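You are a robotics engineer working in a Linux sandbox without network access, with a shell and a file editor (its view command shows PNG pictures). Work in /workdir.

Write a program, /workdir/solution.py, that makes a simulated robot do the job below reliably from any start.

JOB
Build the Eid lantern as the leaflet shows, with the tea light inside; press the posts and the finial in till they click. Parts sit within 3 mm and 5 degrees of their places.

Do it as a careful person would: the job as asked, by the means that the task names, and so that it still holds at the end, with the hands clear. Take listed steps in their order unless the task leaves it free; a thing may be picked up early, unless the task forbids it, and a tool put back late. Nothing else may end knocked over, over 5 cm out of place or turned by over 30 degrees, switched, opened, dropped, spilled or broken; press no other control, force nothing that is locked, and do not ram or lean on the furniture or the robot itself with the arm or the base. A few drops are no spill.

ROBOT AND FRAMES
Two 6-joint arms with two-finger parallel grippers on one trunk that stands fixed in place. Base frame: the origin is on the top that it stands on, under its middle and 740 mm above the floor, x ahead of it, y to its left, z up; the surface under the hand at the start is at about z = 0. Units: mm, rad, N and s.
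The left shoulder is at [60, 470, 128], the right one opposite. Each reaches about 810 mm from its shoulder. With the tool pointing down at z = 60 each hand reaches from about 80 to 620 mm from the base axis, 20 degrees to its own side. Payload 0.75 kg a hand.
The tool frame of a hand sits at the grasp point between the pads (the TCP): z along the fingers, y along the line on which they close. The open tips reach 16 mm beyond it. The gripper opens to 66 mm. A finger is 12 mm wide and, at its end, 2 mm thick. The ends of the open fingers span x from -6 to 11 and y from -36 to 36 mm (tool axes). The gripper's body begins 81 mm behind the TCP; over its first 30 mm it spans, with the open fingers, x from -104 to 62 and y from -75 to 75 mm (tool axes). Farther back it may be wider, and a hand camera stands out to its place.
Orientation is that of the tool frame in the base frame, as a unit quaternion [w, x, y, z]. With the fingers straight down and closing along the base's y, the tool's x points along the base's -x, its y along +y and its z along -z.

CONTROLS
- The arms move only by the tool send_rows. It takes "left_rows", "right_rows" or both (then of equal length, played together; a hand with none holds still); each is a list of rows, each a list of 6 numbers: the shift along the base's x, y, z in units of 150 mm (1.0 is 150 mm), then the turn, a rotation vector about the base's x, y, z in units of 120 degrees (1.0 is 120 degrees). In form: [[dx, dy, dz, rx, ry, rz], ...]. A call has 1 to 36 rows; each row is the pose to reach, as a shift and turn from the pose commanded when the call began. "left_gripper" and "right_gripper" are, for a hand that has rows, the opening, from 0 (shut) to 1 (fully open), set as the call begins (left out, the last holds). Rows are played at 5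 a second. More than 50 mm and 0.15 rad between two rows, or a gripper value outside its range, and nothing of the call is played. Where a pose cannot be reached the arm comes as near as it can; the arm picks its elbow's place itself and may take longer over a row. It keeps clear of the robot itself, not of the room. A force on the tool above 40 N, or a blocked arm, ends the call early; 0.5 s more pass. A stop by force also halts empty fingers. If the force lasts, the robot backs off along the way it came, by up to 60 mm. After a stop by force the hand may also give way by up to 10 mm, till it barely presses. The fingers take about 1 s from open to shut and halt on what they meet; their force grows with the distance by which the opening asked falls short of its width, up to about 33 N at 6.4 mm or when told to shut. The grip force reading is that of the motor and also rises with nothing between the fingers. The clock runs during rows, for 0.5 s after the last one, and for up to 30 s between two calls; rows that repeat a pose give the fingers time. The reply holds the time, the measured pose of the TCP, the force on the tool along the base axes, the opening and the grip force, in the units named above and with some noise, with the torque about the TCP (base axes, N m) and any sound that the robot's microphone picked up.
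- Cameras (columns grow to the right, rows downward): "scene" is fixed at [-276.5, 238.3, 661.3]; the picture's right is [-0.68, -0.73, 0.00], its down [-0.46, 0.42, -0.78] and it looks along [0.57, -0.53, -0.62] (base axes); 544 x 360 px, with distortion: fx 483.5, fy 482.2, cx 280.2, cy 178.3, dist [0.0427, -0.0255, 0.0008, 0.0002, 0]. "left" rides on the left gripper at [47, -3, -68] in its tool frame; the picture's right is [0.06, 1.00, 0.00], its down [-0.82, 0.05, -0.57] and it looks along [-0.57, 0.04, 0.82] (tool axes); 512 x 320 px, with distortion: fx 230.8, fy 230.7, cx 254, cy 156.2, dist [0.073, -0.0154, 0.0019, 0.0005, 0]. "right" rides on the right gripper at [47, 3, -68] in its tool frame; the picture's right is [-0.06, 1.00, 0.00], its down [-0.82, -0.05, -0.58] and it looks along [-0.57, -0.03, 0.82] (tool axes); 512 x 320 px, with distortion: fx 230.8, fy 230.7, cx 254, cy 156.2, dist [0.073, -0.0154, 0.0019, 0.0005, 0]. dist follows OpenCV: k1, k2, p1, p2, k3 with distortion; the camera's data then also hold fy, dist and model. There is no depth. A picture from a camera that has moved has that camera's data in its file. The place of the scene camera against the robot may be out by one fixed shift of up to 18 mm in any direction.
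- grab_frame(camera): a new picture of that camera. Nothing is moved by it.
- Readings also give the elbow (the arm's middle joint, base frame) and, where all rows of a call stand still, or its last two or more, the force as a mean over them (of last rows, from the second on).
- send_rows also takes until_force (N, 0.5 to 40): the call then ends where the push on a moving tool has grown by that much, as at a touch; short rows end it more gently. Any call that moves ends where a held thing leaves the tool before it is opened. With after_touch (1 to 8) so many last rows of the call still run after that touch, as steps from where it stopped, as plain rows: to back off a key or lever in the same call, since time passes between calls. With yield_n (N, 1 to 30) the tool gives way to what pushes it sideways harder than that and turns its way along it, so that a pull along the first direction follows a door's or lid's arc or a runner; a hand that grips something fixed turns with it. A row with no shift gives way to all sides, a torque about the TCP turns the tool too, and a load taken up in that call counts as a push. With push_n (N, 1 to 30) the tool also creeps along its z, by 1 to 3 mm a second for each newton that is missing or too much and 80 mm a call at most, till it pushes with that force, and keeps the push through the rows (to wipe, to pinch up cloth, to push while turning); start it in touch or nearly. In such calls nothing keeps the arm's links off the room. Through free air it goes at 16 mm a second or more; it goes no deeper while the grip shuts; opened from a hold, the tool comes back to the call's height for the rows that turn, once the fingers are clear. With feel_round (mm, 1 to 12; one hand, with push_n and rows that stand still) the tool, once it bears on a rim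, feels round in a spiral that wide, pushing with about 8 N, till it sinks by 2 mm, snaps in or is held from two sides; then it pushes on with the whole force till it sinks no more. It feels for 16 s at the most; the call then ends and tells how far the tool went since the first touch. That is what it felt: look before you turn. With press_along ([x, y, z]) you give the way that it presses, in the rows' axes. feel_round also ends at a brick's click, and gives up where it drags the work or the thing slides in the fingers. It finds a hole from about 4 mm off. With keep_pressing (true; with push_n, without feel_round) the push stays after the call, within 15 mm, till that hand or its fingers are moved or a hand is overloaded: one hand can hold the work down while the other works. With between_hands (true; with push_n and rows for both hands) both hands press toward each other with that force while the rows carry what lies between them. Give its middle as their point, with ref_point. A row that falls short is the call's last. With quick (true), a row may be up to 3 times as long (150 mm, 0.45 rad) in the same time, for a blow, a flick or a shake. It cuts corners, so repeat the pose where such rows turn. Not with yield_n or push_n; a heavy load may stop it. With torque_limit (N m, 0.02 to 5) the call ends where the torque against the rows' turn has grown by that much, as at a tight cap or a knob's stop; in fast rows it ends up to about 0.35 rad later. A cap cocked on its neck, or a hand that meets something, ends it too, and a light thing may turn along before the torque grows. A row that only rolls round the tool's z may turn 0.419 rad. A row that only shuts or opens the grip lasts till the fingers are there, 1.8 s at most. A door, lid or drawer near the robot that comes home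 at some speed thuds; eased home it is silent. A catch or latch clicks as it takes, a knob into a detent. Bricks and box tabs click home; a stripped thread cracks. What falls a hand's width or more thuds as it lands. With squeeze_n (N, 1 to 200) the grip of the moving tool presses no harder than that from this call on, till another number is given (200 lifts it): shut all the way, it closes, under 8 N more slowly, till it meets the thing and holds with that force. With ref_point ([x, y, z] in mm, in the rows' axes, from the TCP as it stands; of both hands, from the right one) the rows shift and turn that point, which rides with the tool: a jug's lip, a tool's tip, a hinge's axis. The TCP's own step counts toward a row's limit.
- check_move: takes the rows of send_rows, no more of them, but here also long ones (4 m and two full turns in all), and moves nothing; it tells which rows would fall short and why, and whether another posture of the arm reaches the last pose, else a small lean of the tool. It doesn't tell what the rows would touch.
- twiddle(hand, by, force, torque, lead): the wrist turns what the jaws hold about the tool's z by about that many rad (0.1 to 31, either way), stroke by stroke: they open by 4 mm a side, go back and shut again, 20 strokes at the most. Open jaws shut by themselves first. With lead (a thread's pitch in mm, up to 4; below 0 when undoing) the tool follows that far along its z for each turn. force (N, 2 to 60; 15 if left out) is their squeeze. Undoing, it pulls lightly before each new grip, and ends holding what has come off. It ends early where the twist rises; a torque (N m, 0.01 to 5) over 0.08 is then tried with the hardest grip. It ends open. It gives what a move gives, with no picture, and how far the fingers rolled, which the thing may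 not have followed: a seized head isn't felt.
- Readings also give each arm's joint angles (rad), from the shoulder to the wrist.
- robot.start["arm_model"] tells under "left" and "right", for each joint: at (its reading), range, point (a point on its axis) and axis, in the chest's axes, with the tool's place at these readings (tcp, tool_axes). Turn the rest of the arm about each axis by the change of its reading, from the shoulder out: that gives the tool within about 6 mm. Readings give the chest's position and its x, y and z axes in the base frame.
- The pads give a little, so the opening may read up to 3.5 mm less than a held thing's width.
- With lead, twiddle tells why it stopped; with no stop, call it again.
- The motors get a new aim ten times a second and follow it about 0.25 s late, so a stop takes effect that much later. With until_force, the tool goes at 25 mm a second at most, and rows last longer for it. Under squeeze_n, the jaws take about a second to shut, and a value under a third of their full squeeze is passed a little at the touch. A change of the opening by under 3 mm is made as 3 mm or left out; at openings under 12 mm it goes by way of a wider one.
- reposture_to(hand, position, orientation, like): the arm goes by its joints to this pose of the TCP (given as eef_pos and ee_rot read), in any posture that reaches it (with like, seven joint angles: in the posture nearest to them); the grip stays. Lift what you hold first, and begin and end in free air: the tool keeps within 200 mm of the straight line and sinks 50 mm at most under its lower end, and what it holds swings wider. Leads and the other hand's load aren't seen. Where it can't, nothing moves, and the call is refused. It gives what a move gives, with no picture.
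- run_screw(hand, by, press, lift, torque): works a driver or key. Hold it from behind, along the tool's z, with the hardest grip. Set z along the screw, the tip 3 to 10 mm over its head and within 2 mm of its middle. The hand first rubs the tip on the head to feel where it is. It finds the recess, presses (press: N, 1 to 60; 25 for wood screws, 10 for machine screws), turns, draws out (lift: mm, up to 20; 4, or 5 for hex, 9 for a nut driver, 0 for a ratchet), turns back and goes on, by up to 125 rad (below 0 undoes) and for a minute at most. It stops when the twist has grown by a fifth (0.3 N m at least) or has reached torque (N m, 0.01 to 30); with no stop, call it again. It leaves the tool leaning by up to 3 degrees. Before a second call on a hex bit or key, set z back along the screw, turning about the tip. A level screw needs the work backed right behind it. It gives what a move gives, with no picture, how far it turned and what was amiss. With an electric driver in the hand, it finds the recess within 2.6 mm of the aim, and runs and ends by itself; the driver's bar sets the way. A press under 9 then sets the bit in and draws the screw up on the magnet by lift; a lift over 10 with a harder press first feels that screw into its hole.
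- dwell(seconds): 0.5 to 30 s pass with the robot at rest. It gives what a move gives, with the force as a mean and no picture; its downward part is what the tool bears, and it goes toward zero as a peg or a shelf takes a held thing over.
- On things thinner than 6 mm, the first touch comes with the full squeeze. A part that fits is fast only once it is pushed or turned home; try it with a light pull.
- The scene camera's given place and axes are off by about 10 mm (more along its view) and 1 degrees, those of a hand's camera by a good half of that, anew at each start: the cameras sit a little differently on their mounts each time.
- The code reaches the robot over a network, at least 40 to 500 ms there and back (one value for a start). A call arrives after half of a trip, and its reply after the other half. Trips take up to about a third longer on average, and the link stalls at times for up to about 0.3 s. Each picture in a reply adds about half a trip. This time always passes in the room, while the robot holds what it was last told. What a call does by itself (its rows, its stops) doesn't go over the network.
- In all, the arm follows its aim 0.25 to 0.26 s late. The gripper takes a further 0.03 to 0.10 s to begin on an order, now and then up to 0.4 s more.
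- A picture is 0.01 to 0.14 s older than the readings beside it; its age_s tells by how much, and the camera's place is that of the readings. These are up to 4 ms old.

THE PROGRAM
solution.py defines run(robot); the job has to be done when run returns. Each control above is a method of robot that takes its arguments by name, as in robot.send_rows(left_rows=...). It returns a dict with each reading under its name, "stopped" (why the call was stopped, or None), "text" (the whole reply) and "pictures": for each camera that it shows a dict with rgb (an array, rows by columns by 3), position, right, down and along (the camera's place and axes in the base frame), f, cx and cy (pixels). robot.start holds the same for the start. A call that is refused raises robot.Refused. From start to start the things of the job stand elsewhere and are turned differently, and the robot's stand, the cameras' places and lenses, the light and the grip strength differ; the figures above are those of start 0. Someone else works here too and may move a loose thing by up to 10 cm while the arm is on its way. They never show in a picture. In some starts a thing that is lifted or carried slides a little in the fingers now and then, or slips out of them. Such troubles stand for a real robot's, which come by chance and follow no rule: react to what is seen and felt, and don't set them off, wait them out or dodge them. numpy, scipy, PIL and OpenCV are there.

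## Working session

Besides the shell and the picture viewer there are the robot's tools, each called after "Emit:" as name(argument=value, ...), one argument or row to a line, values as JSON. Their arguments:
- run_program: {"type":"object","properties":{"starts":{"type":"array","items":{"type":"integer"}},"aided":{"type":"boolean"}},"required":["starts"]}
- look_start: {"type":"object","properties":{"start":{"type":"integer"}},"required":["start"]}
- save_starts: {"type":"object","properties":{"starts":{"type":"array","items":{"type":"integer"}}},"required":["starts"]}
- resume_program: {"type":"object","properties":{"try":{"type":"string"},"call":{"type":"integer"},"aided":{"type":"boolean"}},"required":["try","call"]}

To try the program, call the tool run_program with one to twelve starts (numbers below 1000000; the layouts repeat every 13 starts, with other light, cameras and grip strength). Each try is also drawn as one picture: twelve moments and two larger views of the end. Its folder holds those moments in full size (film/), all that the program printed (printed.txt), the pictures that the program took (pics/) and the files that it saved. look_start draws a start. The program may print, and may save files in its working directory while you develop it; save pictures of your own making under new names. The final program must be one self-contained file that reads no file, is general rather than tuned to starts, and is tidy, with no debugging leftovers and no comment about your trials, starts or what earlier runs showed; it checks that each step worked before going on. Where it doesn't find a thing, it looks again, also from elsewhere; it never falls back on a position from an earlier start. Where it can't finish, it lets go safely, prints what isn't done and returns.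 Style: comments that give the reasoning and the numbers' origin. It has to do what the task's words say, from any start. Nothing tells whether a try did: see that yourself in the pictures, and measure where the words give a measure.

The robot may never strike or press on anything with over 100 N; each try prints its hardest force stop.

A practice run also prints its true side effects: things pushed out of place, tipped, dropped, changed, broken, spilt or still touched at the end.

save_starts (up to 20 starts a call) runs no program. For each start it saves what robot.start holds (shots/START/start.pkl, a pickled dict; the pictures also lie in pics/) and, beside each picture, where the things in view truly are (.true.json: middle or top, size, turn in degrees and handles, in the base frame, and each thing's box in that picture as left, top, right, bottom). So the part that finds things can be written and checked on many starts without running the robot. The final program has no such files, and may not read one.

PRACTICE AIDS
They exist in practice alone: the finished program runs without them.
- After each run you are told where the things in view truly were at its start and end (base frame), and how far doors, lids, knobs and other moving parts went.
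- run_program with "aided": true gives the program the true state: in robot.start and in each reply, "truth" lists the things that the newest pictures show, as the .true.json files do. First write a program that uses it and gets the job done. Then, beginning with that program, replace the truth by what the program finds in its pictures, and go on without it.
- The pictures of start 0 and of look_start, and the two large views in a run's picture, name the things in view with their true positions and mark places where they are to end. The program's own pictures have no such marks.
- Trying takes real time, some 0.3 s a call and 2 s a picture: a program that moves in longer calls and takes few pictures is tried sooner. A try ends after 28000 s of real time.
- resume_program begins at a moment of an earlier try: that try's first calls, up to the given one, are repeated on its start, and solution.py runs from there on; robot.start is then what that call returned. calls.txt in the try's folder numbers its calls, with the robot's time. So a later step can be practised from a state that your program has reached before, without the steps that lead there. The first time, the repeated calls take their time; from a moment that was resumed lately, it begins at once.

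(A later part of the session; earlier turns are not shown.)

```bash
cd /workdir && wc -l src/*.py && cat src/g_job.py
```

```text
    88 src/a_head.py
   365 src/b_vision.py
   148 src/c_shapes.py
   311 src/d_arm.py
   156 src/e_world.py
   283 src/f_eyes.py
   574 src/g_job.py
  1925 total


# ---------------------------------------------------------------- grips and seats

class Grip:
    """How a part is taken: its width between the pads, their opening on the way to it, a function that
    lists the tool's poses for the part's pose, and whether the pads lie on flat faces. Grips are deep, since
    a part may slide down. `views` says how far aside of those poses, and above, the camera sees how it sits."""

    def __init__(self, width, opening, poses, flats=False, views=((0, 45), (0, 85))):
        self.width, self.opening, self.poses, self.flats, self.views = width, opening, poses, flats, views


class Seat:
    """A part's pose on another thing, the turns about its z that are as good, and the height above it
    at which a near miss leaves the part."""

    def __init__(self, on, T, turns, rim):
        self.on, self.pose, self.turns, self.rim = on, T, turns, rim


def pinch(point, heading, lean=0.0):
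    """The tool's pose with its fingertips at a point."""
    return shift(*point) @ aimed(heading, lean * DEG) @ shift(*-FINGERTIP)


def post_poses(T):
    return [T @ pinch((0, 0, POST_LENGTH - 25), heading, lean) for heading in QUARTERS for lean in range(0, 25, 4)]


def panel_poses(T):
    """It leans in its slot, and the fingers will set it upright. The camera has to see past its near
    edge; the more the hand must lean for reach, the nearer to that edge it grips."""
    T = flat(*T[:2, 3], yaw_of(T), T[2, 3])
    return [T @ turn(Z * a) @ pinch((max(22 - 0.7 * lean, 10) - PANEL_WIDTH / 2, 0, PANEL_HEIGHT - 20), 0, lean)
            for a in HALVES for lean in range(0, 45, 4)]


def tea_light_poses(T, headings=ALL_ROUND, leans=(0,), height=RING_HEIGHT):
    """As low on its wall as the ring will let the fingertips go."""
    return [pinch(T[:3, 3] + (height + abs(lean) / 10) * Z, heading, lean) @ shift(x=1.5)
            for heading in headings for lean in leans]


def roof_poses(T):
    return [T @ pinch((0, 0, COLLAR_TOP - 16), heading, lean) for heading in QUARTERS for lean in (0, 8, 16, 24)]


def finial_poses(T, leans=(32,), ways=(np.pi,), rolls=(0, 14, -14)):
    """High on the barrel, with the tips 5 mm past its axis. It has to be stood up by a quarter turn, so
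    the hand leans a third of that toward the peg, and will lean the rest the other way over the roof."""
    x, y, z = apply(T, (0, 0, 12))
    along = flat(x, y, np.arctan2(T[1, 2], T[0, 2]), z)
    return [along @ turn(X * roll * DEG) @ pinch((0, 0, 0), way, lean) @ shift(z=5)
            for way in ways for lean in leans for roll in rolls]


def crescent_poses(T, yaw):
    """For the standing finial: on the crescent's solid foot, with the pads in the plane that it is to take."""
    return [pinch(apply(T, (0, 0, 20)), yaw + a, lean) for a in HALVES for lean in range(0, 45, 4)]


POST_GRIP = Grip(16, 36, post_poses, True)
TEA_LIGHT_GRIP = Grip(38, 62, tea_light_poses)
# A panel's height shows only from the side, and so do the posts under the roof.
PANEL_GRIP = Grip(2, 20, panel_poses, True, [(aside, 45) for aside in (-70, 70, -45, 45)])
ROOF_GRIP = Grip(28, 50, roof_poses, False, [(aside, 45) for aside in (125, -125, 90, -90)])
FINIAL_GRIP = Grip(18, 27, finial_poses)
# For fetching them out of a tight spot, any grip will do.
TEA_LIGHT_ANYHOW = Grip(38, 56, lambda T: tea_light_poses(T, leans=(0, 12, -12, 24, -24, 36)))
FINIAL_ANYHOW = Grip(18, 27, lambda T: finial_poses(T, range(-39, 40, 13), HALVES, range(-28, 29, 14)))


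def squared(T, flats):
    """A thing's pose in the tool frame once the pads have shut on it: its axis lies between them,
    and with `flats` a pair of its faces lies against them."""
    axis = T[:3, 2]
    T = shift(*FINGERTIP) @ turn(np.cross(axis, unit(axis * (1, 0, 1)))) @ shift(*-FINGERTIP) @ T
    if flats:
        T = T @ turn(Z * wrap(np.arctan2(T[1, 1], T[1, 0]), 90 * DEG))
    return shift(y=-T[1, 3]) @ T


# ---------------------------------------------------------------- taking parts and putting them down

class Handling(Bench):
    JOSTLED = spread([1.5, 1.5, 0], [0, 0, 0.8])
    # The pads keep a part in their plane to a few tenths; within it, it may sit anyhow.
    IN_GRIP = spread([1, 0.2, 1], [0.35, 1.5, 0.35])
    CREEP = spread([0.3, 0.05, 0.5], [0.05, 0.3, 0.05])
    SLID = spread([1.5, 0.15, 2.5], [0.3, 4, 0.3])
    SLID_IF_ROUND = spread([1.5, 0.3, 2.5], [1, 4, 2])
    DROPPED = spread([1.5, 1.5, 3], [3, 3, 3])
    FAST = spread([0.1] * 3, [0.1, 0.1, 0.3])
    earlier_clicks = 0

    def see(self, *things):
        """Learn from a new picture. Returns those of the things that it does not show."""
        picture = self.arm.look()
        if self.held:
            self.follow_slide(picture)
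        missing = self.study(picture, *things)
        if not missing:
            return []
        for root in {thing.root() for thing in missing} - {self.held}:
            self.world.doubt(root, self.sweep_spread.get(root, self.DROPPED) * 0.6)
        return self.study(picture, *things)

    def follow_slide(self, picture):
        """The held part may have slid down in the fingers. Its long edges would hide that from a plain
        fit, so lower places are tried, and one is taken if its edges fit clearly better there."""
        part, world = self.held, self.world
        world.doubt(part, self.CREEP)
        best, cov, fit = part.pose, world.cov.copy(), world.fit(picture, [part])
        quality, count, kept = fit.quality[0] + 0.03, fit.counts[part], part.pose
        flats = part in self.posts + self.panels
        for drop in (1, 5, 9, 13):
            T = shift(*-drop * self.arm.tool()[2, :3]) @ squared(kept, flats)
            world.put(part, T, self.SLID if flats else self.SLID_IF_ROUND, self.arm)
            fit = world.fit(picture, [part])
            if fit.quality[0] > quality and fit.counts[part] > 0.6 * count and fit.shows(part):
                best, quality = moved(part.pose, fit.x[-6:]), fit.quality[0]
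        part.pose, world.cov = best, cov
        if best is not kept:
            world.doubt(part, self.IN_GRIP)

    def jostled(self, thing):
        """A thing may have slid a little since it was last seen, and panels may lean the other way."""
        self.world.doubt(thing, self.JOSTLED)
        for panel in self.panels:
            if panel.on is thing is self.rack:
                self.world.doubt(panel, spread([0.3, 0.5, 0], [2, 0, 0.3]))

    def over(self, seat, height, a=0.0):
        return self.world.where(seat.on) @ seat.pose @ flat(0, 0, a, height)

    def way_to(self, part, grip, T, seat=None, ignore=(), coming=(), room=4):
        """Which of a grip's poses is best for a part at T; None if there is none. The hand is to reach the
        seat with it, and to be 12 mm clear of obstacles yet to come, as pressing drags the base that far."""
        obstacles, poses = self.obstacles([part, *ignore]), grip.poses(T)

        def suits(k):
            ends = [self.over(seat, seat.rim, a) @ inv(T) @ poses[k] for a in seat.turns] if seat else []
            return (all(self.best([poses[k]], grip.opening, cloud, 12) is not None for cloud in coming)
                    and (not seat or self.best(ends, grip.width, obstacles, 6, 30) is not None))
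        # What it lies on is no obstacle, as the grips are made to stay just clear of that.
        under = (np.linalg.norm(obstacles[:, :2] - T[:2, 3], axis=1) < 6) & (obstacles[:, 2] < T[2, 3] + 5)
        standing = obstacles[obstacles[:, 2] > obstacles[under, 2].max(initial=0) + 1]
        return self.best(poses, grip.opening, standing, room, suits=suits)

    def take(self, part, grip, seat=None, ignore=()):
        """Shut the fingers on a part, with a look from 60 and from 20 mm above."""
        arm, world, root = self.arm, self.world, part.root()
        # A part is looked for together with what it is on. But the roof hides that, and on the roof
        # the finial hardly shows from above, gold on gold.
        under = part if part is self.roof else part.on or part
        sought = (under,) if under is self.roof else (under, part)
        for _ in range(4):
            # Where room is scarce, less will do; last of all a fingertip may graze an edge.
            ways = (self.way_to(part, grip, world.where(part), seat, ignore, room=room) for room in (4, 1.5, -1))
            k = next((k for k in ways if k is not None), None)
            if k is None:
                raise Trouble(f"the hand finds no way to take the {part.name}")

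            def above(height):
                return self.reachable(backed(grip.poses(world.where(part))[k], height))
            self.travel(above(60), grip.opening)
            self.jostled(root)
            for height in (20, 7):
                missing, idle = self.see(*sought), arm.force[2]
                if missing or not arm.straight(above(height)):
                    break
            if under in missing:
                self.search(root)
                continue
            if root is not self.base:
                self.homes[part] = Seat(part.on, part.pose, HALVES, RACK_DEPTH)
            if missing:
                raise Lost(f"the {part.name} is not where it was")
            if arm.force[2] > idle + 7 or not arm.funnel(FINGERTIP, apply(above(0), FINGERTIP), 3.5):
                arm.relax()
            arm.grip(0)
            # The pads give, so the opening reads up to 3.5 mm short; on nothing they read 0.
            if max(grip.width - 4.5, 0.4) < arm.opening < grip.width + 2:
                world.put(part, squared(inv(arm.tool()) @ world.where(part), grip.flats), self.IN_GRIP, arm)
                self.held = part
                return
            arm.grip(grip.opening)
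        raise Trouble(f"the {part.name} could not be gripped")

    def pick(self, part, grip, seat=None, ignore=()):
        """Take a part and lift it till it is clear of everything."""
        self.take(part, grip, seat, ignore)
        T = self.world.where(part)
        around = apply(inv(T), self.obstacles())
        lift = next(h for h in range(22, 400, 10) if part.shape.distance(around - h * T[2, :3]) > 6)
        self.arm.straight(self.reachable(raised(self.arm.tool(), lift)), 10, free=False)

    def let_go(self, T, on, opening, play):
        """Open and rise. The part is then thought to be at T on what carries it, give or take `play`."""
        if self.arm.opening < opening - 3:
            self.arm.relax()
            self.arm.grip(opening)
        self.world.put(self.held, T, play, on)
        self.held = None
        self.rise(45)
        self.jostled(self.base)

    def lay(self, T):
        """Lower the held part onto the table or the board, at T, and let go."""
        arm, part = self.arm, self.held
        self.travel(raised(T @ inv(part.pose), 25))
        self.see(part)
        arm.straight(raised(T @ inv(part.pose), 8), 10)
        arm.funnel(part.pose[:3, 3], T[:3, 3] - 3 * Z)
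        self.let_go(T, None, arm.opening + 11, self.sweep_spread[part] * (1, 1, 0.1, 1, 1, 1))

    def put_back(self):
        """Return the held part to where it was taken from."""
        part, home = self.held, self.homes[self.held]
        if home.on is None:
            self.lay(home.pose)
        else:
            self.enter(home, 20, 2, 3)
            self.let_go(home.pose, home.on, self.arm.opening + 15, self.DROPPED / 2)

    def on_board(self, spot, margin):
        if not self.world.known(self.board):
            return False
        return (np.abs(apply(inv(self.board.pose), (*spot, 0))[:2]) < BOARD.corners[:, :2].max(0) - margin).all()

    def free_spot(self, grip, ignore, coming):
        """The nearest pose in which to lay the held part so that there will be ample room to take it by `grip`."""
        arm, part, obstacles = self.arm, self.held, self.obstacles()
        here, radius = self.world.where(part)[:2, 3], np.abs(part.shape.corners).max() + 15
        standing = obstacles[obstacles[:, 2] > BOARD_TOP + 1]
        # If it sits rolled in the fingers, it is laid down rolled, to keep the hand off the table.
        rests = [part.shape.rest @ turn(Z * roll * DEG) for roll in sorted(range(-90, 91, 10), key=abs)]
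        rest = next((T for T in rests if self.clearance(T @ inv(part.pose), obstacles[:0]) > 0), rests[0])
        spots = [np.array([x, y]) for x in range(130, 520, 25) for y in range(-600, -80, 25)]
        spots = [spot for spot in spots if 220 < np.linalg.norm(arm.shoulder[:2] - spot) < 490]
        for room, spot in itertools.product((12, 5), sorted(spots, key=lambda p: np.linalg.norm(p - here))):
            # It has to be the bare table, or the bare board well within its edges.
            near = obstacles[np.linalg.norm(obstacles[:, :2] - spot, axis=1) < radius, 2]
            if len(near) and not (near.max() < BOARD_TOP + 1 and self.on_board(spot, radius - 10)):
                continue
            inward = np.arctan2(*(arm.shoulder[:2] - spot)[::-1])
            lies = [flat(*spot, inward + a, near.max(initial=0)) @ rest for a in ALL_ROUND[::2]]

            def suits(k):
                return self.way_to(part, grip, lies[k], None, ignore, coming, room) is not None
            # A round part suits in all its turns or in none.
            if part.shape.repeats or suits(0):
                k = self.best([T @ inv(part.pose) for T in lies], grip.opening, standing, suits=suits)
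                if k is not None:
                    return lies[k]
        raise Trouble(f"there is no free spot for the {part.name}")

    def hover(self, seat, a, looks):
        """Bring the held part over its seat by way of some (sideways, height) looks. Returns what they miss."""
        for n, (y, height) in enumerate(looks):
            T = self.over(seat, seat.rim + height, a) @ inv(self.held.pose)
            if y:
                views = [T @ shift(abs(y) / 4, y * share) for share in (1, 0.8, 0.6)]
                self.travel(next((U for U in views if self.arm.joints_for(U) is not None), self.reachable(views[0])))
            elif n:
                self.arm.straight(T, 10)
            else:
                self.travel(T)
            if not n:
                self.jostled(seat.on.root())
            missing = self.see(seat.on, self.held)
            if missing:
                return missing
        if y:
            self.travel(self.over(seat, seat.rim + 25, a) @ inv(self.held.pose))
            self.arm.straight(self.over(seat, seat.rim + 10, a) @ inv(self.held.pose), 10)
        return []

    def enter(self, seat, opening, goal, newtons, looks=((0, 22), (0, 9)), ignore=()):
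        """Lower the held part to `goal` mm above its seat and press with so many newtons; with none, it has
        to get there freely. It is in once a picture shows it clearly below the rim, or the fingertips down
        on the rim; else it is tried again, also a little aside. Returns the turn that was used."""
< truncated lines 293-294 >
...rs[:, 2].min()
        for aside in (0, 0, 0.5, -0.5, 0, 1, -1):
            ends = [self.over(seat, seat.rim, a) @ inv(part.pose) for a in seat.turns]
            k = self.best(ends, opening, self.obstacles(ignore), 2.5)
            if k is None:
                raise Trouble(f"the hand finds no way to bring the {part.name} to its place")
            missing = self.hover(seat, seat.turns[k], looks)
            if seat.on in missing:
                self.search(seat.on.root())
            if missing:
                continue
            tip = apply(part.pose, (0, 0, low))
            for height, give in ((seat.rim + 1.5, 6), (goal, 2.5)):
                freely = arm.funnel(tip, apply(self.over(seat, height + low), (0, aside, 0)), 2.5, give)
            if newtons:
                arm.push(tip, newtons)
            world.doubt(part, self.IN_GRIP)
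            self.jostled(seat.on.root())
            self.see(part) if part is self.roof else self.see(seat.on, part)
            height, tips = apply(inv(self.over(seat, 0)) @ arm.tool(), [part.pose[:3, 3], FINGERTIP])[:, 2]
            if (newtons or freely) and (height < max(seat.rim - 3.5, (seat.rim + goal) / 2) or tips < seat.rim + 1.5):
                return seat.turns[k]
            arm.relax()
            arm.straight(raised(arm.tool(), max(seat.rim - height, 0) + 15), 10, free=False)
        raise Trouble(f"the {part.name} does not go into its place")

    def click(self, seat):
        """Press the held part ever harder till the microphone hears it click, and let go. Returns whether it did.
        The force is taken off slowly, since a jerk can pop the part out again."""
        arm, part = self.arm, self.held
        place = inv(self.world.where(seat.on)) @ self.world.where(part)
        for newtons in range(12, 31, 4):
            if arm.clicks <= self.earlier_clicks:
                arm.push(part.pose[:3, 3], newtons)
        arm.relax(10)
        arm.grip(36)
        clicked = arm.clicks > self.earlier_clicks
        self.let_go(seat.pose if clicked else place, seat.on, 36, self.FAST if clicked else self.DROPPED / 2)
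        return clicked

    def way_to_shove(self, part):
        """The tool's pose and its step for pushing a part toward more room with the shut fingertips, or None."""
        arm, T = self.arm, self.world.where(part)
        corners, obstacles = apply(T, part.shape.corners), self.obstacles([part])
        floor = corners[:, 2].min()
        middle = np.r_[(corners.min(0) + corners.max(0))[:2] / 2, floor + 5]
        standing = obstacles[obstacles[:, 2] > floor + 3]

        def room(p):
            """Tall things count as nearer, and so do the ends of the arm's reach and of the area."""
            away = np.linalg.norm(standing[:, :2] - p[:2], axis=1) - 0.6 * np.minimum(standing[:, 2] - floor, 120)
            return min(away.min(), 480 - np.linalg.norm((p - arm.shoulder)[:2]), *(p[:2] - self.AREA[0] - 40))
        shoves = []
        for way in (about_z(a)[:, 0] for a in ALL_ROUND):
            free = itertools.takewhile(lambda s: part.shape.distance(apply(inv(T), standing - way * s)) > -1.5,
                                       range(10, 81, 10))
            shoves += [(room(middle + way * s), s, way) for s in list(free)[-1:] if s >= 30]
        tilts = [(lean, 0) for lean in (0, 20, -20, 38, -38)] + [(0, roll) for roll in (20, -20, 42, -42)]
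        hands = [aimed(a, lean * DEG, roll * DEG) @ shift(*-FINGERTIP) for a in ALL_ROUND[::2] for lean, roll in tilts]
        for _, length, way in sorted(shoves, key=lambda shove: -shove[0]):
            behind = ((middle - corners) @ way).max() + 12
            starts = [shift(*middle - way * behind) @ hand for hand in hands]

            def suits(k):
                stops = [shift(*way * s) @ starts[k] for s in np.linspace(0, length + 12, 9)]
                return all(arm.joints_for(U) is not None and self.clearance(U, standing, 0) > 1 for U in stops)
            k = self.best(starts, 0, standing, 1, suits=suits)
            if k is not None:
                return starts[k], way * (length + 12)
        return None

    def shove(self, part):
        """Push a small part out of a place where the hand can't take it, and find it again."""
        arm, way = self.arm, self.way_to_shove(part)
        if way:
            start, step = way
            self.travel(raised(start, 35), 0)
            middle, before = part.shape.corners.mean(0), part.pose
            self.see(part)
            start = shift(*apply(part.pose, middle) - apply(before, middle)) @ start
            arm.straight(raised(start, 7))
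            arm.funnel(FINGERTIP, apply(start, FINGERTIP), 3.5)
            arm.straight(shift(*step) @ start, 10, free=False)
            self.rise(45)
        self.search(part)

    def visit(self, part, grip):
        """Whether one of a grip's views shows a part. If they miss what it stands on, too, that is sought first."""
        missing = []
        for _ in range(2):
            if part.on in missing:
                self.search(part.root())
            for aside, height in grip.views:
                views = [self.reachable(raised(T, height) @ shift(y=aside)) for T in grip.poses(self.world.where(part))]
                k = self.best(views, self.arm.opening, self.obstacles(), headroom=0)
                if k is not None:
                    self.travel(views[k])
                    missing = self.see(part.on, part)
                    if not missing:
                        return True
        return False

    def seated(self, part):
        """Whether a part was last seen within 2.5 mm and 3 degrees of its seat."""
        off = inv(self.seats[part].pose) @ part.pose
        return part.on is self.seats[part].on and np.linalg.norm(off[:3, 3]) < 2.5 and tilt_of(off) < 3 * DEG

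    def sits(self, part, grip):
        if not self.visit(part, grip):
            raise Lost(f"the {part.name} is not seen in its place")
        return self.seated(part)

    def recover(self, part, grip):
        """Find a lost part. Near its slot in the rack or near its seat, it may have dropped into that."""
        last, self.held = self.world.where(part)[:2, 3], None
        self.world.put(part, self.world.where(part), self.DROPPED)
        self.rise(45)
        for seat in (self.homes.get(part), self.seats[part]):
            if seat and seat.on and np.linalg.norm(self.over(seat, 0)[:2, 3] - last) < 40:
                self.world.put(part, seat.pose, self.DROPPED, seat.on)
                if self.visit(part, grip):
                    return
        self.search(part)


# ---------------------------------------------------------------- the job

class Job(Handling):
    def __init__(self, robot):
        super().__init__(robot)
        self.to_do = self.posts + [self.tea_light] + self.panels + [self.roof, self.finial]

    def plan(self):
        """Every part's seat, in the leaflet's order.

        The hand will stand the finial up pointing square to the green panels, and its wrist can't do
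        that along the line from the shoulder. So the purple panels are to face more nearly that way."""
        x, y, _ = abs(apply(inv(self.base.pose), self.arm.shoulder))
        purple = 0.0 if y > x else 90 * DEG
        self.seats = {post: Seat(self.base, socket, QUARTERS, PEG_LENGTH) for post, socket in zip(self.posts, SOCKETS)}
        self.seats[self.tea_light] = Seat(self.base, shift(z=BASE_TOP), QUARTERS, RING_HEIGHT)
        panels = sorted(self.panels, key=lambda panel: panel.shape is not PANELS["purple"])
        for panel, side in zip(panels, purple + QUARTERS[[0, 2, 1, 3]]):
            self.seats[panel] = Seat(self.base, turn(Z * side) @ shift(y=42, z=BASE_TOP), HALVES, POST_LENGTH)
        self.seats[self.roof] = Seat(self.base, shift(z=POST_TOP - EAVE_DEPTH), QUARTERS, EAVE_DEPTH)
        self.seats[self.finial] = Seat(self.roof, flat(0, 0, purple + 90 * DEG, COLLAR_TOP), HALVES, FINIAL_PEG)

    @property
    def crescent_grip(self):
        return Grip(3, 28, lambda T: crescent_poses(T, yaw_of(self.over(self.seats[self.finial], 0))), True,
                    [(aside, 45) for aside in (95, -95, 70, -70)])

    def free(self, part):
        """Move a small part aside if the hand won't be able to take it once the earlier parts are in."""
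        grip, anyhow = (FINIAL_GRIP, FINIAL_ANYHOW) if part is self.finial else (TEA_LIGHT_GRIP, TEA_LIGHT_ANYHOW)
        order = list(self.seats)
        earlier = [t for t in order[:order.index(part)] if t.root() is not self.base]
        coming = [apply(self.over(self.seats[t], 0), t.shape.cloud()) for t in earlier]
        if self.way_to(part, grip, self.world.where(part), None, earlier, coming) is None:
            self.pick(part, anyhow)
            self.lay(self.free_spot(grip, earlier, coming))
        return True

    def set_post(self, post):
        seat = self.seats[post]
        if self.seated(post):
            self.take(post, POST_GRIP)
        else:
            self.pick(post, POST_GRIP, seat)
            self.enter(seat, 36, 5, 8)
        return self.click(seat)

    def set_tea_light(self, light):
        """Square to the base, the hand's body passes between the posts."""
        seat = self.seats[light]
        square_on = Grip(38, 52, lambda T: tea_light_poses(T, yaw_of(self.base.pose) + QUARTERS, height=9))
        if not self.seated(light):
            if light.on is self.base:
                self.pick(light, square_on, ignore=self.posts)
            else:
                self.free(light)
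                self.pick(light, TEA_LIGHT_GRIP)
            # It is round, so it is counted as turned the way that the hand holds it.
            light.pose = light.pose @ turn(Z * -yaw_of(aimed(0) @ light.pose))
            self.enter(seat, 44, 0.5, 3, ignore=self.posts + [self.base])
            self.let_go(seat.pose, self.base, 45, spread([1, 1, 2], [3, 3, 0.01]))
        return self.sits(light, square_on)

    def set_panel(self, panel):
        arm, world, seat = self.arm, self.world, self.seats[panel]
        if not self.seated(panel):
            self.pick(panel, PANEL_GRIP, seat)
            a = self.enter(seat, 2, POST_LENGTH - 14, 0)
            # It goes down till it stands, or till the fingers are about to meet a post.
            posts = np.vstack([apply(world.where(post), POST.cloud()) for post in self.posts])
            lowest = next(h for h in range(0, 200, 2)
                          if self.clearance(self.over(seat, h, a) @ inv(panel.pose), posts, load=False) > 1)
            arm.funnel(panel.pose[:3, 3], self.over(seat, lowest + 1)[:3, 3], 15, 6)
            self.let_go(seat.pose, self.base, 16, spread([0.3, 0.3, 3], [0.2, 0.2, 0.2]))
        return self.sits(panel, PANEL_GRIP)

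    def set_roof(self, roof):
        """The roof hides the lantern from the hand's camera, so that is looked at from both sides."""
        seat = self.seats[roof]
        if not self.seated(roof):
            self.pick(roof, ROOF_GRIP, seat)
            self.enter(seat, 50, 0, 4, ((110, 35), (-110, 35)))
            self.let_go(seat.pose, self.base, 44, spread([1.5, 1.5, 2.5], [2, 2, 1.5]))
        return self.sits(roof, ROOF_GRIP)

    def set_finial(self, finial):
        """The grip that stands it up holds it from the side, where the wrist gives way under a press.
        So it is only stood in its hole. Then flat pads on the crescent turn it true, and press it from above."""
        seat, world = self.seats[finial], self.world
        if finial.on is None:
            self.free(finial)
            roughly = Seat(seat.on, seat.pose, np.add.outer(HALVES, np.arange(-30, 31, 15) * DEG).ravel(), seat.rim)
            self.pick(finial, FINIAL_GRIP, roughly)
            world.doubt(finial, spread([0, 0, 0], [4, 1, 2]))
            a = self.enter(roughly, 20, 3, 3)
            self.let_go(seat.pose @ flat(0, 0, a, 1), seat.on, 36, spread([0.3, 0.3, 1], [1.5, 1.5, 4]))
        if not self.visit(finial, self.crescent_grip):
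            raise Lost("the finial does not stand in its hole")
        self.take(finial, self.crescent_grip)
        return self.click(seat) and self.sits(finial, self.crescent_grip)

    def do(self, step, part, grip):
        """Repeat a step till it works. A part that is lost on the way is found again. After any other trouble
        a held part is put back, to be taken afresh, and a small one that lies badly is pushed elsewhere."""
        self.earlier_clicks, troubles, last = self.arm.clicks, 0, None
        for _ in range(12):
            try:
                if isinstance(last, Lost):
                    self.recover(part, grip)
                elif self.held:
                    self.put_back()
                elif last and part in (self.tea_light, self.finial) and part.on is None:
                    self.shove(part)
                last = None
                if step(part):
                    return
            except Lost as loss:
                last = loss
            except Trouble as trouble:
                last, troubles = trouble, troubles + 1
                if troubles == 6:
                    raise
        raise Trouble(f"the {part.name} does not stay in its place")

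    def make_room(self):
        """Where this fails, it is tried again when the part's turn has come."""
        for part, grip in ((self.tea_light, TEA_LIGHT_GRIP), (self.finial, FINIAL_GRIP)):
            with contextlib.suppress(Trouble):
                self.do(self.free, part, grip)

    def assemble(self):
        steps = {POST: (self.set_post, POST_GRIP), TEA_LIGHT: (self.set_tea_light, TEA_LIGHT_GRIP),
                 ROOF: (self.set_roof, ROOF_GRIP), FINIAL: (self.set_finial, self.crescent_grip)}
        for part in [part for part in self.seats if part in self.to_do]:
            step, grip = steps.get(part.shape, (self.set_panel, PANEL_GRIP))
            self.do(step, part, grip)
            self.to_do.remove(part)

    def withdraw(self):
        """Take the hand away. What it still holds is put back, or else lowered till something bears it."""
        arm = self.arm
            if self.held:
                self.put_back()
        with contextlib.suppress(Trouble, Lost):
            if arm.holding:
                arm.funnel(FINGERTIP, apply(arm.tool(), FINGERTIP) * (1, 1, 0))
                arm.relax()
                arm.grip(arm.opening + 15)
        self.held = None
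        with contextlib.suppress(Trouble):
            self.rise(80)


def run(robot):
    job = Job(robot)
    try:
        job.survey()
        job.plan()
        job.make_room()
        job.assemble()
        print("The lantern is built.")
    except Exception as trouble:  # whatever it was, the hand must not be left holding or pressing
        print(f"Stopped: {trouble}. Not in place: {', '.join(part.name for part in job.to_do)}.")
    job.withdraw()
```

```bash
cd /workdir && cat src/a_head.py src/b_vision.py
```

```text
"""Builds the Eid lantern with the right arm, in the leaflet's order: four posts into the base, the tea light,
the purple panels, the green ones, the roof, and the finial with its crescent parallel to the green panels.

The arm's readings are out by millimetres and degrees, and the parts have about a millimetre of play. So the
hand's camera leads: edge models of the parts are fitted to its pictures, and one filter learns from them
where the things are, how the held part sits in the fingers, and what the arm's errors are. The base stays
where it stands, and the left arm only gets out of the way.
"""
import contextlib
import itertools

import cv2
import numpy as np
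from scipy.spatial import ConvexHull
from scipy.spatial.transform import Rotation


# ---------------------------------------------------------------- rigid motions (4 x 4, mm and rad)

X, Y, Z = np.eye(3)
DEG = np.pi / 180
QUARTERS = np.arange(4) * 90 * DEG
HALVES = QUARTERS[::2]
ALL_ROUND = np.arange(24) * 15 * DEG


def pose(R=None, p=(0, 0, 0)):
    T = np.eye(4)
    if R is not None:
        T[:3, :3] = R
    T[:3, 3] = p
    return T


def shift(x=0.0, y=0.0, z=0.0):
    return pose(p=(x, y, z))


def turn(rotvec):
    return pose(cv2.Rodrigues(np.array(rotvec, float))[0])


def flat(x, y, yaw, z=0.0):
    """An upright pose."""
    return shift(x, y, z) @ turn(Z * yaw)


def nudge(v):
    """The pose for six numbers: a shift and a rotation vector."""
    return pose(turn(v[3:6])[:3, :3], v[:3])


def six(T):
    return np.r_[T[:3, 3], Rotation.from_matrix(T[:3, :3]).as_rotvec()]


def inv(T):
    return pose(T[:3, :3].T, -T[:3, :3].T @ T[:3, 3])


def apply(T, points):
    return np.asarray(points, float) @ T[:3, :3].T + T[:3, 3]


def unit(v):
    return v / np.maximum(np.linalg.norm(v, axis=-1, keepdims=True), 1e-12)


def wrap(angle, period=2 * np.pi):
    return (angle + period / 2) % period - period / 2


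def yaw_of(T):
    return np.arctan2(T[1, 0] - T[0, 1], T[0, 0] + T[1, 1])


def tilt_of(T):
    return np.arccos(np.clip(T[2, 2], -1, 1))


def gap(A, B):
    """The shift and the rotation vector, in the outer frame's axes, that take pose A to pose B."""
    return np.r_[B[:3, 3] - A[:3, 3], Rotation.from_matrix(B[:3, :3] @ A[:3, :3].T).as_rotvec()]


def moved(T, v):
    """The reverse of gap()."""
    return pose(turn(v[3:])[:3, :3] @ T[:3, :3], T[:3, 3] + v[:3])


# ---------------------------------------------------------------- pictures and colours

# Colours as (log R/G, log B/G) in a picture balanced on the table top, with how far they stray
# between light and shade. Hue survives shading far better than brightness does.
TABLE_HUE = np.array([0.10, -0.215])
COLOURS = {
    "gold": ((0.25, -0.85), (0.13, 0.27)),
    "green": ((-0.52, -0.20), (0.20, 0.16)),
    "purple": ((0.42, 0.70), (0.20, 0.28)),
    "felt": ((-0.07, 0.13), (0.07, 0.11)),
    "wood": ((0.25, -0.33), (0.10, 0.15)),
    "white": ((0.01, -0.04), (0.045, 0.075)),
    "card": ((0.06, -0.13), (0.10, 0.14)),
    "black": ((0.01, -0.02), (0.15, 0.2)),
    "any": ((0.0, 0.0), (1e3, 1e3)),
}
COLOUR_NAMES = list(COLOURS)
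ANY, BLACK, CARD = (COLOUR_NAMES.index(n) for n in ("any", "black", "card"))
HUE_MEAN = np.array([COLOURS[n][0] for n in COLOUR_NAMES])
HUE_SPREAD = np.array([COLOURS[n][1] for n in COLOUR_NAMES])


def hue(rgb):
    """Log colour ratios; the offset of 4 grey levels keeps the grain of dark pixels from ruling."""
    logs = np.log(rgb + 4.0)
    return np.stack([logs[..., 0] - logs[..., 1], logs[..., 2] - logs[..., 1]], -1)


def likeness(rgb, colour):
    """0 to 1: how well pixels fit a colour (an index, or an array of them that broadcasts)."""
    like = np.exp(-0.5 * (((hue(rgb) - HUE_MEAN[colour]) / HUE_SPREAD[colour]) ** 2).sum(-1))
    dark, light = np.clip((95 - rgb.max(-1)) / 35, 0, 1), np.clip((rgb.max(-1) - 40) / 30, 0, 1)
    return like * np.where(colour == BLACK, dark, np.where(colour == CARD, light, 1))


def table_gains(pictures):
    """Channel gains that give the table top, the commonest bright warm hue, its standard colour."""
    pixels = np.vstack([cv2.blur(rgb, (5, 5))[:110:3, ::3].reshape(-1, 3) for rgb in pictures]).astype(float)
    hues = hue(pixels)
    near = (pixels[:, 1] > 80) & (np.abs(hues - TABLE_HUE) < (0.17, 0.15)).all(1)
    if near.sum() < 200:
        return np.ones(3)
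    centre = np.median(hues[near], 0)
    for _ in range(6):
        inner = near & (np.abs(hues - centre) < 0.06).all(1)
        if inner.sum() > 50:
            centre = hues[inner].mean(0)
    red, blue = np.exp(TABLE_HUE - centre)
    return np.array([red, 1, blue]) * np.clip(150 / np.median(pixels[near, 1]), 0.7, 1.4)


class Picture:
    """One picture with its lens. `read` is the camera's pose as the robot gives it."""

    def __init__(self, data, gains=1.0):
        self.rgb = (data["rgb"] * gains).astype(np.float32)
        self.size = np.array(self.rgb.shape[1::-1])
        self.focal = np.array([data["f"], data.get("fy", data["f"])])
        self.centre = np.array([data["cx"], data["cy"]])
        self.dist = np.array(data.get("dist", np.zeros(5)), float)
        axes = np.array([data["right"], data["down"], data["along"]]).T
        self.read = pose(Rotation.from_matrix(axes).as_matrix(), data["position"])
        self._maps = {}

    def project(self, points):
        """Camera-frame points to pixels. Far outside the view the lens polynomial is held still."""
        xy = points[..., :2] / np.maximum(points[..., 2:], 1.0)
        x, y = xy[..., 0], xy[..., 1]
        r2 = np.minimum(x * x + y * y, 2.5)
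        k1, k2, p1, p2, k3 = self.dist
        radial = 1 + r2 * (k1 + r2 * (k2 + r2 * k3))
        xs, ys = np.clip(x, -2, 2), np.clip(y, -2, 2)
        bent = np.stack([x * radial + 2 * p1 * xs * ys + p2 * (r2 + 2 * xs * xs),
                         y * radial + p1 * (r2 + 2 * ys * ys) + 2 * p2 * xs * ys], -1)
        return bent * self.focal + self.centre

    def rays(self, pixels):
        """Pixels to camera-frame directions with z = 1."""
        K = np.array([[self.focal[0], 0, self.centre[0]], [0, self.focal[1], self.centre[1]], [0, 0, 1]])
        xy = cv2.undistortPoints(np.array(pixels, float).reshape(-1, 1, 2), K, self.dist)[:, 0]
        return np.c_[xy, np.ones(len(xy))]

    def inside(self, pixels, margin=0):
        return ((pixels >= margin) & (pixels <= self.size - 1 - margin)).all(-1)

    def sample(self, pixels, image=None):
        image = self.rgb if image is None else image
        grid = pixels.reshape(pixels.shape[0], -1, 2).astype(np.float32)
        out = cv2.remap(image, grid, None, cv2.INTER_LINEAR, borderMode=cv2.BORDER_REPLICATE)
        return out.reshape(pixels.shape[:-1] + image.shape[2:])

    def map(self, colour):
        """The likeness of every pixel to a named colour."""
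        if colour not in self._maps:
            smooth = cv2.GaussianBlur(self.rgb, (0, 0), 0.8)
            # Grey has the hue of white, but is darker than the table (150) even where white is shaded.
            bright = np.clip((smooth[..., 1] - 80) / 50, 0, 1) if colour == "white" else 1
            self._maps[colour] = (bright * likeness(smooth, COLOUR_NAMES.index(colour))).astype(np.float32)
        return self._maps[colour]


# ---------------------------------------------------------------- shapes: edges to look for, solids that hide

class Shape:
    """A rigid thing. Each edge has two sides, each a face's (normal, way across the face, colour).

    `rest` is how it lies on a level top, and it looks the same when turned there by `repeats`. By colours
    alone that can be mistaken for any of `mixups`. Its edges are looked at every `step` px, and it counts
    as seen where `least_share` of them are."""

    def __init__(self, least_share=0.5, step=3.0):
        self.least_share, self.step = least_share, step
        self.edges, self.solids, self.corners, self.patches = [], [], np.zeros((0, 3)), []
        self.rest, self.repeats, self.mixups = np.eye(4), 2 * np.pi, []
        self._table = self._cloud = None

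    def solid(self, points):
        """A convex block that hides what lies behind it."""
        points = np.array(points, float)
        self.solids.append((np.unique(ConvexHull(points).equations.round(4), axis=0), points))
        self.corners = np.vstack([self.corners, points])
        return self

    def mesh(self, faces, creases=False):
        """Edges from (corners, colour) faces, anticlockwise from outside. An edge between two faces of one
        colour counts only as an outline, unless it is sharp and `creases` says that shading shows it."""
        sides = {}
        for corners, colour in faces:
            corners = np.array(corners, float)
            normal = unit(np.cross(corners - corners[0], np.roll(corners, -1, 0) - corners[0]).sum(0))
            for a, b in zip(corners, np.roll(corners, -1, 0)):
                key = tuple(sorted([tuple(a.round(3)), tuple(b.round(3))]))
                way = unit(np.cross(normal, b - a))
                sides.setdefault(key, []).append((normal, way * ((corners - a) @ way).max(), colour))
        for (a, b), both in sides.items():
            if len(both) == 2 and a != b:
                shaded = creases and both[0][0] @ both[1][0] < 0.85
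                self.edges.append((a, b, both[0], both[1], shaded or both[0][2] != both[1][2]))
        return self

    def stack(self, rings, colours, hides=True, creases=False):
        """A body through rings of corners, from the bottom up. `colours` names the bottom, each band
        and the top; a bottom or top named None is left open, so that its rim is not looked for."""
        rings = [np.array(r, float) for r in rings]
        faces = [(rings[0][::-1], colours[0]), (rings[-1], colours[-1])]
        for low, high, colour in zip(rings, rings[1:], colours[1:]):
            n = len(low)
            faces += [([low[i], low[(i + 1) % n], high[(i + 1) % n], high[i]], colour) for i in range(n)]
            if hides and abs(high - low)[:, 2].max() > 0:
                self.solid(np.vstack([low, high]))
        return self.mesh([f for f in faces if f[1]], creases)

    def line(self, a, b, normal, way, colour, other="any"):
        """A border on a flat face: `colour` lies on the side that `way` points to."""
        normal, way = np.array(normal, float), 10 * unit(np.array(way, float))
        self.edges.append((a, b, (normal, way, colour), (normal, -way, other), True))
        return self

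    def patch(self, colour, points, weight=1.0):
        """Level points that show this colour from above as it rests; with a weight below 0, that do not."""
        self.patches.append((colour, np.array(points, float), weight))
        return self

    def lying(self, repeats, rest=None, mixups=()):
        self.repeats, self.rest, self.mixups = repeats, self.rest if rest is None else rest, list(mixups)
        return self

    def table(self):
        if self._table is None:
            t = {"a": [e[0] for e in self.edges], "b": [e[1] for e in self.edges],
                 "normal": [(e[2][0], e[3][0]) for e in self.edges],
                 "way": [(e[2][1], e[3][1]) for e in self.edges],
                 "colour": [[COLOUR_NAMES.index(side[2]) for side in e[2:4]] for e in self.edges],
                 "crease": [e[4] for e in self.edges]}
            self._table = {k: np.array(v) for k, v in t.items()}
        return self._table

    def cloud(self):
        """Points some 7 mm apart on all edges and level tops, which stand for the shape as an obstacle."""
        if self._cloud is None:
            points = [border(e[:2], 7) for e in self.edges]
            for planes, corners in self.solids:
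                (x0, y0, _), (x1, y1, z) = corners.min(0), corners.max(0)
                top = np.array([(x, y, z) for x in np.arange(x0, x1, 7) for y in np.arange(y0, y1, 7)])
                points.append(top[(top @ planes[:, :3].T + planes[:, 3]).max(1) < 0.1])
            points = np.vstack(points)
            self._cloud = points[np.unique(np.round(points / 4), axis=0, return_index=True)[1]]
        return self._cloud

    def distance(self, points):
        """How near points (own frame) come to the solids; too little near corners, never too much."""
        return min((points @ planes[:, :3].T + planes[:, 3]).max(1).min(initial=99) for planes, _ in self.solids)

    def hides(self, eye, points, margin):
        """Which points (own frame) lie behind this shape, grown by `margin` mm, as seen from `eye`."""
        hidden = np.zeros(len(points), bool)
        ray = points - eye
        for planes, _ in self.solids:
            height = planes[:, :3] @ eye + planes[:, 3] - margin
            rate = ray @ planes[:, :3].T
            t = -height / np.where(np.abs(rate) < 1e-9, 1e-9, rate)
            enter = np.where(rate < 0, t, 0).max(1)
            hidden |= enter < np.where(rate >= 0, t, 1).min(1).clip(max=1)
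        return hidden


def square(half, z, half_y=None, at=(0, 0)):
    half_y = half if half_y is None else half_y
    return [(at[0] + sx * half, at[1] + sy * half_y, z) for sx, sy in ((-1, -1), (1, -1), (1, 1), (-1, 1))]


def circle(radius, z, n=24):
    angles = np.arange(n) * 2 * np.pi / n
    radius *= 1 + (1 - np.cos(np.pi / n)) / 2  # corners outside by as much as the flats are inside
    return np.c_[radius * np.cos(angles), radius * np.sin(angles), np.full(n, float(z))]


def border(corners, step=9.0):
    """Points along the sides of a polygon."""
    corners = np.array(corners, float)
    return np.vstack([np.linspace(a, b, int(np.linalg.norm(b - a) / step) + 1, endpoint=False)
                      for a, b in zip(corners, np.roll(corners, -1, 0))])


class Marks:
    """Points on the edges of one shape that show in one picture."""

    def __init__(self, picture, shape, T, others):
        t = shape.table()
        eye = inv(T)[:3, 3]
        sight = unit(eye - (t["a"] + t["b"]) / 2)
        facing = np.einsum("ejk,ek->ej", t["normal"], sight)
        shows = facing > 0
        both = shows.all(1)
        edge = np.flatnonzero(shows.any(1) & (~both | t["crease"]))
        ends = picture.project(apply(T, np.stack([t["a"][edge], t["b"][edge]])))
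        count = np.clip(np.linalg.norm(ends[1] - ends[0], axis=1) / shape.step + 0.5, 1, 70).astype(int)
        # Only a card's corners tell where it is within its own plane, so each of them counts six times.
        corner = (t["colour"][edge] == CARD).all(1)
        along = [[0.5] * 6 if c else (np.arange(n) + 0.5) / n for n, c in zip(count, corner)]
        edge, along = np.repeat(edge, [len(a) for a in along]), np.concatenate(along or [[]])[:, None]
        side = np.where(both, 0, shows[:, 1])[edge]
        points = t["a"][edge] * (1 - along) + t["b"][edge] * along
        seen = apply(T, points)
        pixel = picture.project(seen)
        tangent = unit(picture.project(apply(T, points + 0.1 * unit(t["b"] - t["a"])[edge])) - pixel)
        normal = tangent[:, ::-1] * (1, -1)
        widths = [((picture.project(apply(T, points + 0.01 * t["way"][edge, k])) - pixel) * normal).sum(1) * 100
                  for k in (side, 1 - side)]
        normal *= np.where(widths[0] > 0, -1, 1)[:, None]
        keep = (seen[:, 2] > 15) & picture.inside(pixel, 3) & ~shape.hides(eye, points, -0.25)
        # An edge is left out within 3 px of a nearer thing, whose own outline would be taken for it.
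        for other, U in others:
            if keep.any():
                to_other = inv(U)
                depth = max(np.linalg.norm(apply(U, other.corners), axis=1).min(), 40)
                nearer = seen[keep] - 4 * unit(seen[keep])
                keep[keep] = ~other.hides(to_other[:3, 3], apply(to_other, nearer), 3 * depth / picture.focal[0])
        inner, outer = t["colour"][edge, side], np.where(both[edge], t["colour"][edge, 1], ANY)
        # A side's colour is taken 2 px from the edge, but in the middle of a card's narrow rim (in half
        # pixels). The face of a card that is seen edge-on has no colour of its own to go by.
        depth = [np.where(c == CARD, np.abs(w).round().clip(2, 4), 4) for c, w in zip((inner, outer), widths)]
        if (t["colour"] == CARD).any():
            inner, outer = (np.where((c != CARD) & (np.abs(w) < 9), ANY, c) for c, w in zip((inner, outer), widths))
            keep &= (inner != ANY) | (outer != ANY)
        self.picture, self.points, self.pixel = picture, points[keep], pixel[keep]
        self.normal, self.inner, self.outer = normal[keep], inner[keep], outer[keep]
        self.depth = [d[keep, None].astype(int) for d in depth]

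    def search(self, reach):
        """Along each mark's normal, rate every half pixel as a step from its inner to its outer colour."""
        self.steps = np.arange(-reach - 2, reach + 2.01, 0.5)
        if not len(self.points):
            self.rating = self.peak = np.zeros((0, len(self.steps) - 8))
            self.steps = self.steps[4:-4]
            return self
        line = self.pixel[:, None] + self.steps[None, :, None] * self.normal[:, None]
        aside = (self.normal[:, ::-1] * (1, -1))[:, None]
        profile = sum(self.picture.sample(line + k * aside) for k in (-1, 0, 1)) / 3
        slope = np.linalg.norm(profile[:, 3:] + profile[:, 2:-1] - profile[:, 1:-2] - profile[:, :-3], axis=2)
        slope = (slope[:, 1:] + slope[:, :-1]) / 4
        before, here, after = slope[:, 1:-3], slope[:, 2:-2], slope[:, 3:-1]
        rows, at = np.arange(len(profile))[:, None], np.arange(4, profile.shape[1] - 4)
        near, far = profile[rows, at - self.depth[0]], profile[rows, at + self.depth[1]]
        inner, outer = self.inner[:, None], self.outer[:, None]
        fits = np.sqrt(likeness(near, inner) * likeness(far, outer))
        ends = np.where(inner == ANY, likeness(near, outer), likeness(far, inner))
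        ends = np.where(inner == outer, 1, 1 - np.where(inner == CARD, 0.6, 0.8) * ends)
        self.steps = self.steps[4:-4]
        # 8 grey levels per pixel is well above the grain and below the faintest real edge.
        self.rating = here ** 2 / (here ** 2 + 8.0 ** 2) * fits * ends * self.picture.inside(line[:, 4:-4], 2)
        self.rating *= (here >= before) & (here > after)
        self.peak = self.steps + 0.25 * (after - before) / np.maximum(2 * here - before - after, 1e-6)
        return self

    def offsets(self, T):
        return ((self.picture.project(apply(T, self.points)) - self.pixel) * self.normal).sum(1)

    def choose(self, T, width):
        """For each mark the best rated step near where pose T puts it: how far off it is, and its weight."""
        if not len(self.points):
            return np.zeros(0), np.zeros(0)
        miss = self.peak - self.offsets(T)[:, None]
        weight = self.rating / (1 + (miss / width) ** 2) ** 2
        best = np.arange(len(miss)), weight.argmax(1)
        return miss[best], weight[best]


class Fit:
    """Moves parameters till the edges of shapes lie on the edges in pictures.

    `scene(x)` lists (picture, shape, pose in the camera's frame, whether to fit it); things in one
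    picture hide each other. `cov` says how far the parameters may lie from 0. Each item's edges are
    sought as far off as that allows, `reach` px at the most, and then ever nearer. After the fit,
    `count[i]` is the number of item i's marks, `found[i]` the share of them with a matching edge, and
    `quality[i]` a finer measure, from 0 to 1, of how strong those edges are and how well they are met.
    """

    PIXEL_SIGMA = 0.6  # generous, since the errors of neighbouring marks are not independent

    def __init__(self, scene, cov, start=None, reach=20.0):
        self.x = np.zeros(len(cov)) if start is None else np.array(start, float)
        self.items, stiff = scene(self.x), np.linalg.inv(cov)
        deltas = np.minimum(np.diag(cov) ** 0.5 * 0.01, 1e-3)
        for last_round in range(9, -1, -1):
            self.marks = {i: Marks(pic, shape, T, [(o[1], o[2]) for j, o in enumerate(self.items)
                                                   if j != i and o[0] is pic and o[1].solids])
                          for i, (pic, shape, T, wanted) in enumerate(self.items) if wanted}
            slopes = self._slopes(scene, deltas)
            doubts = {i: np.sqrt(((s @ cov) * s).sum(1).max(initial=0)) for i, s in slopes.items()}
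            reaches = {i: np.ceil(np.clip(3 * doubt, 2, reach)) for i, doubt in doubts.items()}
            for i, m in self.marks.items():
                m.search(reaches[i])
            slopes = np.vstack(list(slopes.values()))
            sigma = np.concatenate([np.full(len(m.points), max(self.PIXEL_SIGMA, 0.15 * reaches[i]))
                                    for i, m in self.marks.items()])
            for narrowing in (0.8, 0.6, 0.45, 0.35):
                chosen = [m.choose(self.items[i][2], max(narrowing * reaches[i], 0.8)) for i, m in self.marks.items()]
                miss, weight = (np.concatenate(c) for c in zip(*chosen))
                weighted = slopes.T * weight / sigma ** 2
                self.cov = np.linalg.inv(weighted @ slopes + stiff)
                self.x = self.x + self.cov @ (weighted @ miss - stiff @ self.x)
                self.items = scene(self.x)
            if max(reaches.values()) <= 2 or not last_round:
                break
            reach = max(np.floor(0.55 * max(reaches.values())), 2)
        self.surprise = np.sqrt(self.x @ stiff @ self.x)
        self.count = {i: len(m.points) for i, m in self.marks.items()}
        self.found = {i: (m.choose(self.items[i][2], 1.5)[1] > 0.15).sum() / max(self.count[i], 1)
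                      for i, m in self.marks.items()}
        self.quality = {i: m.choose(self.items[i][2], 0.7)[1].sum() / max(self.count[i], 1)
                        for i, m in self.marks.items()}

    def _slopes(self, scene, deltas):
        """For each item, how far its marks move across their edges for a unit of each parameter."""
        now = {i: m.offsets(self.items[i][2]) for i, m in self.marks.items()}
        slopes = {i: np.zeros((len(offsets), len(deltas))) for i, offsets in now.items()}
        for k, delta in enumerate(np.diag(deltas)):
            items = scene(self.x + delta)
            for i, m in self.marks.items():
                if np.abs(items[i][2] - self.items[i][2]).max() > 1e-11:
                    slopes[i][:, k] = (m.offsets(items[i][2]) - now[i]) / deltas[k]
        return slopes
```

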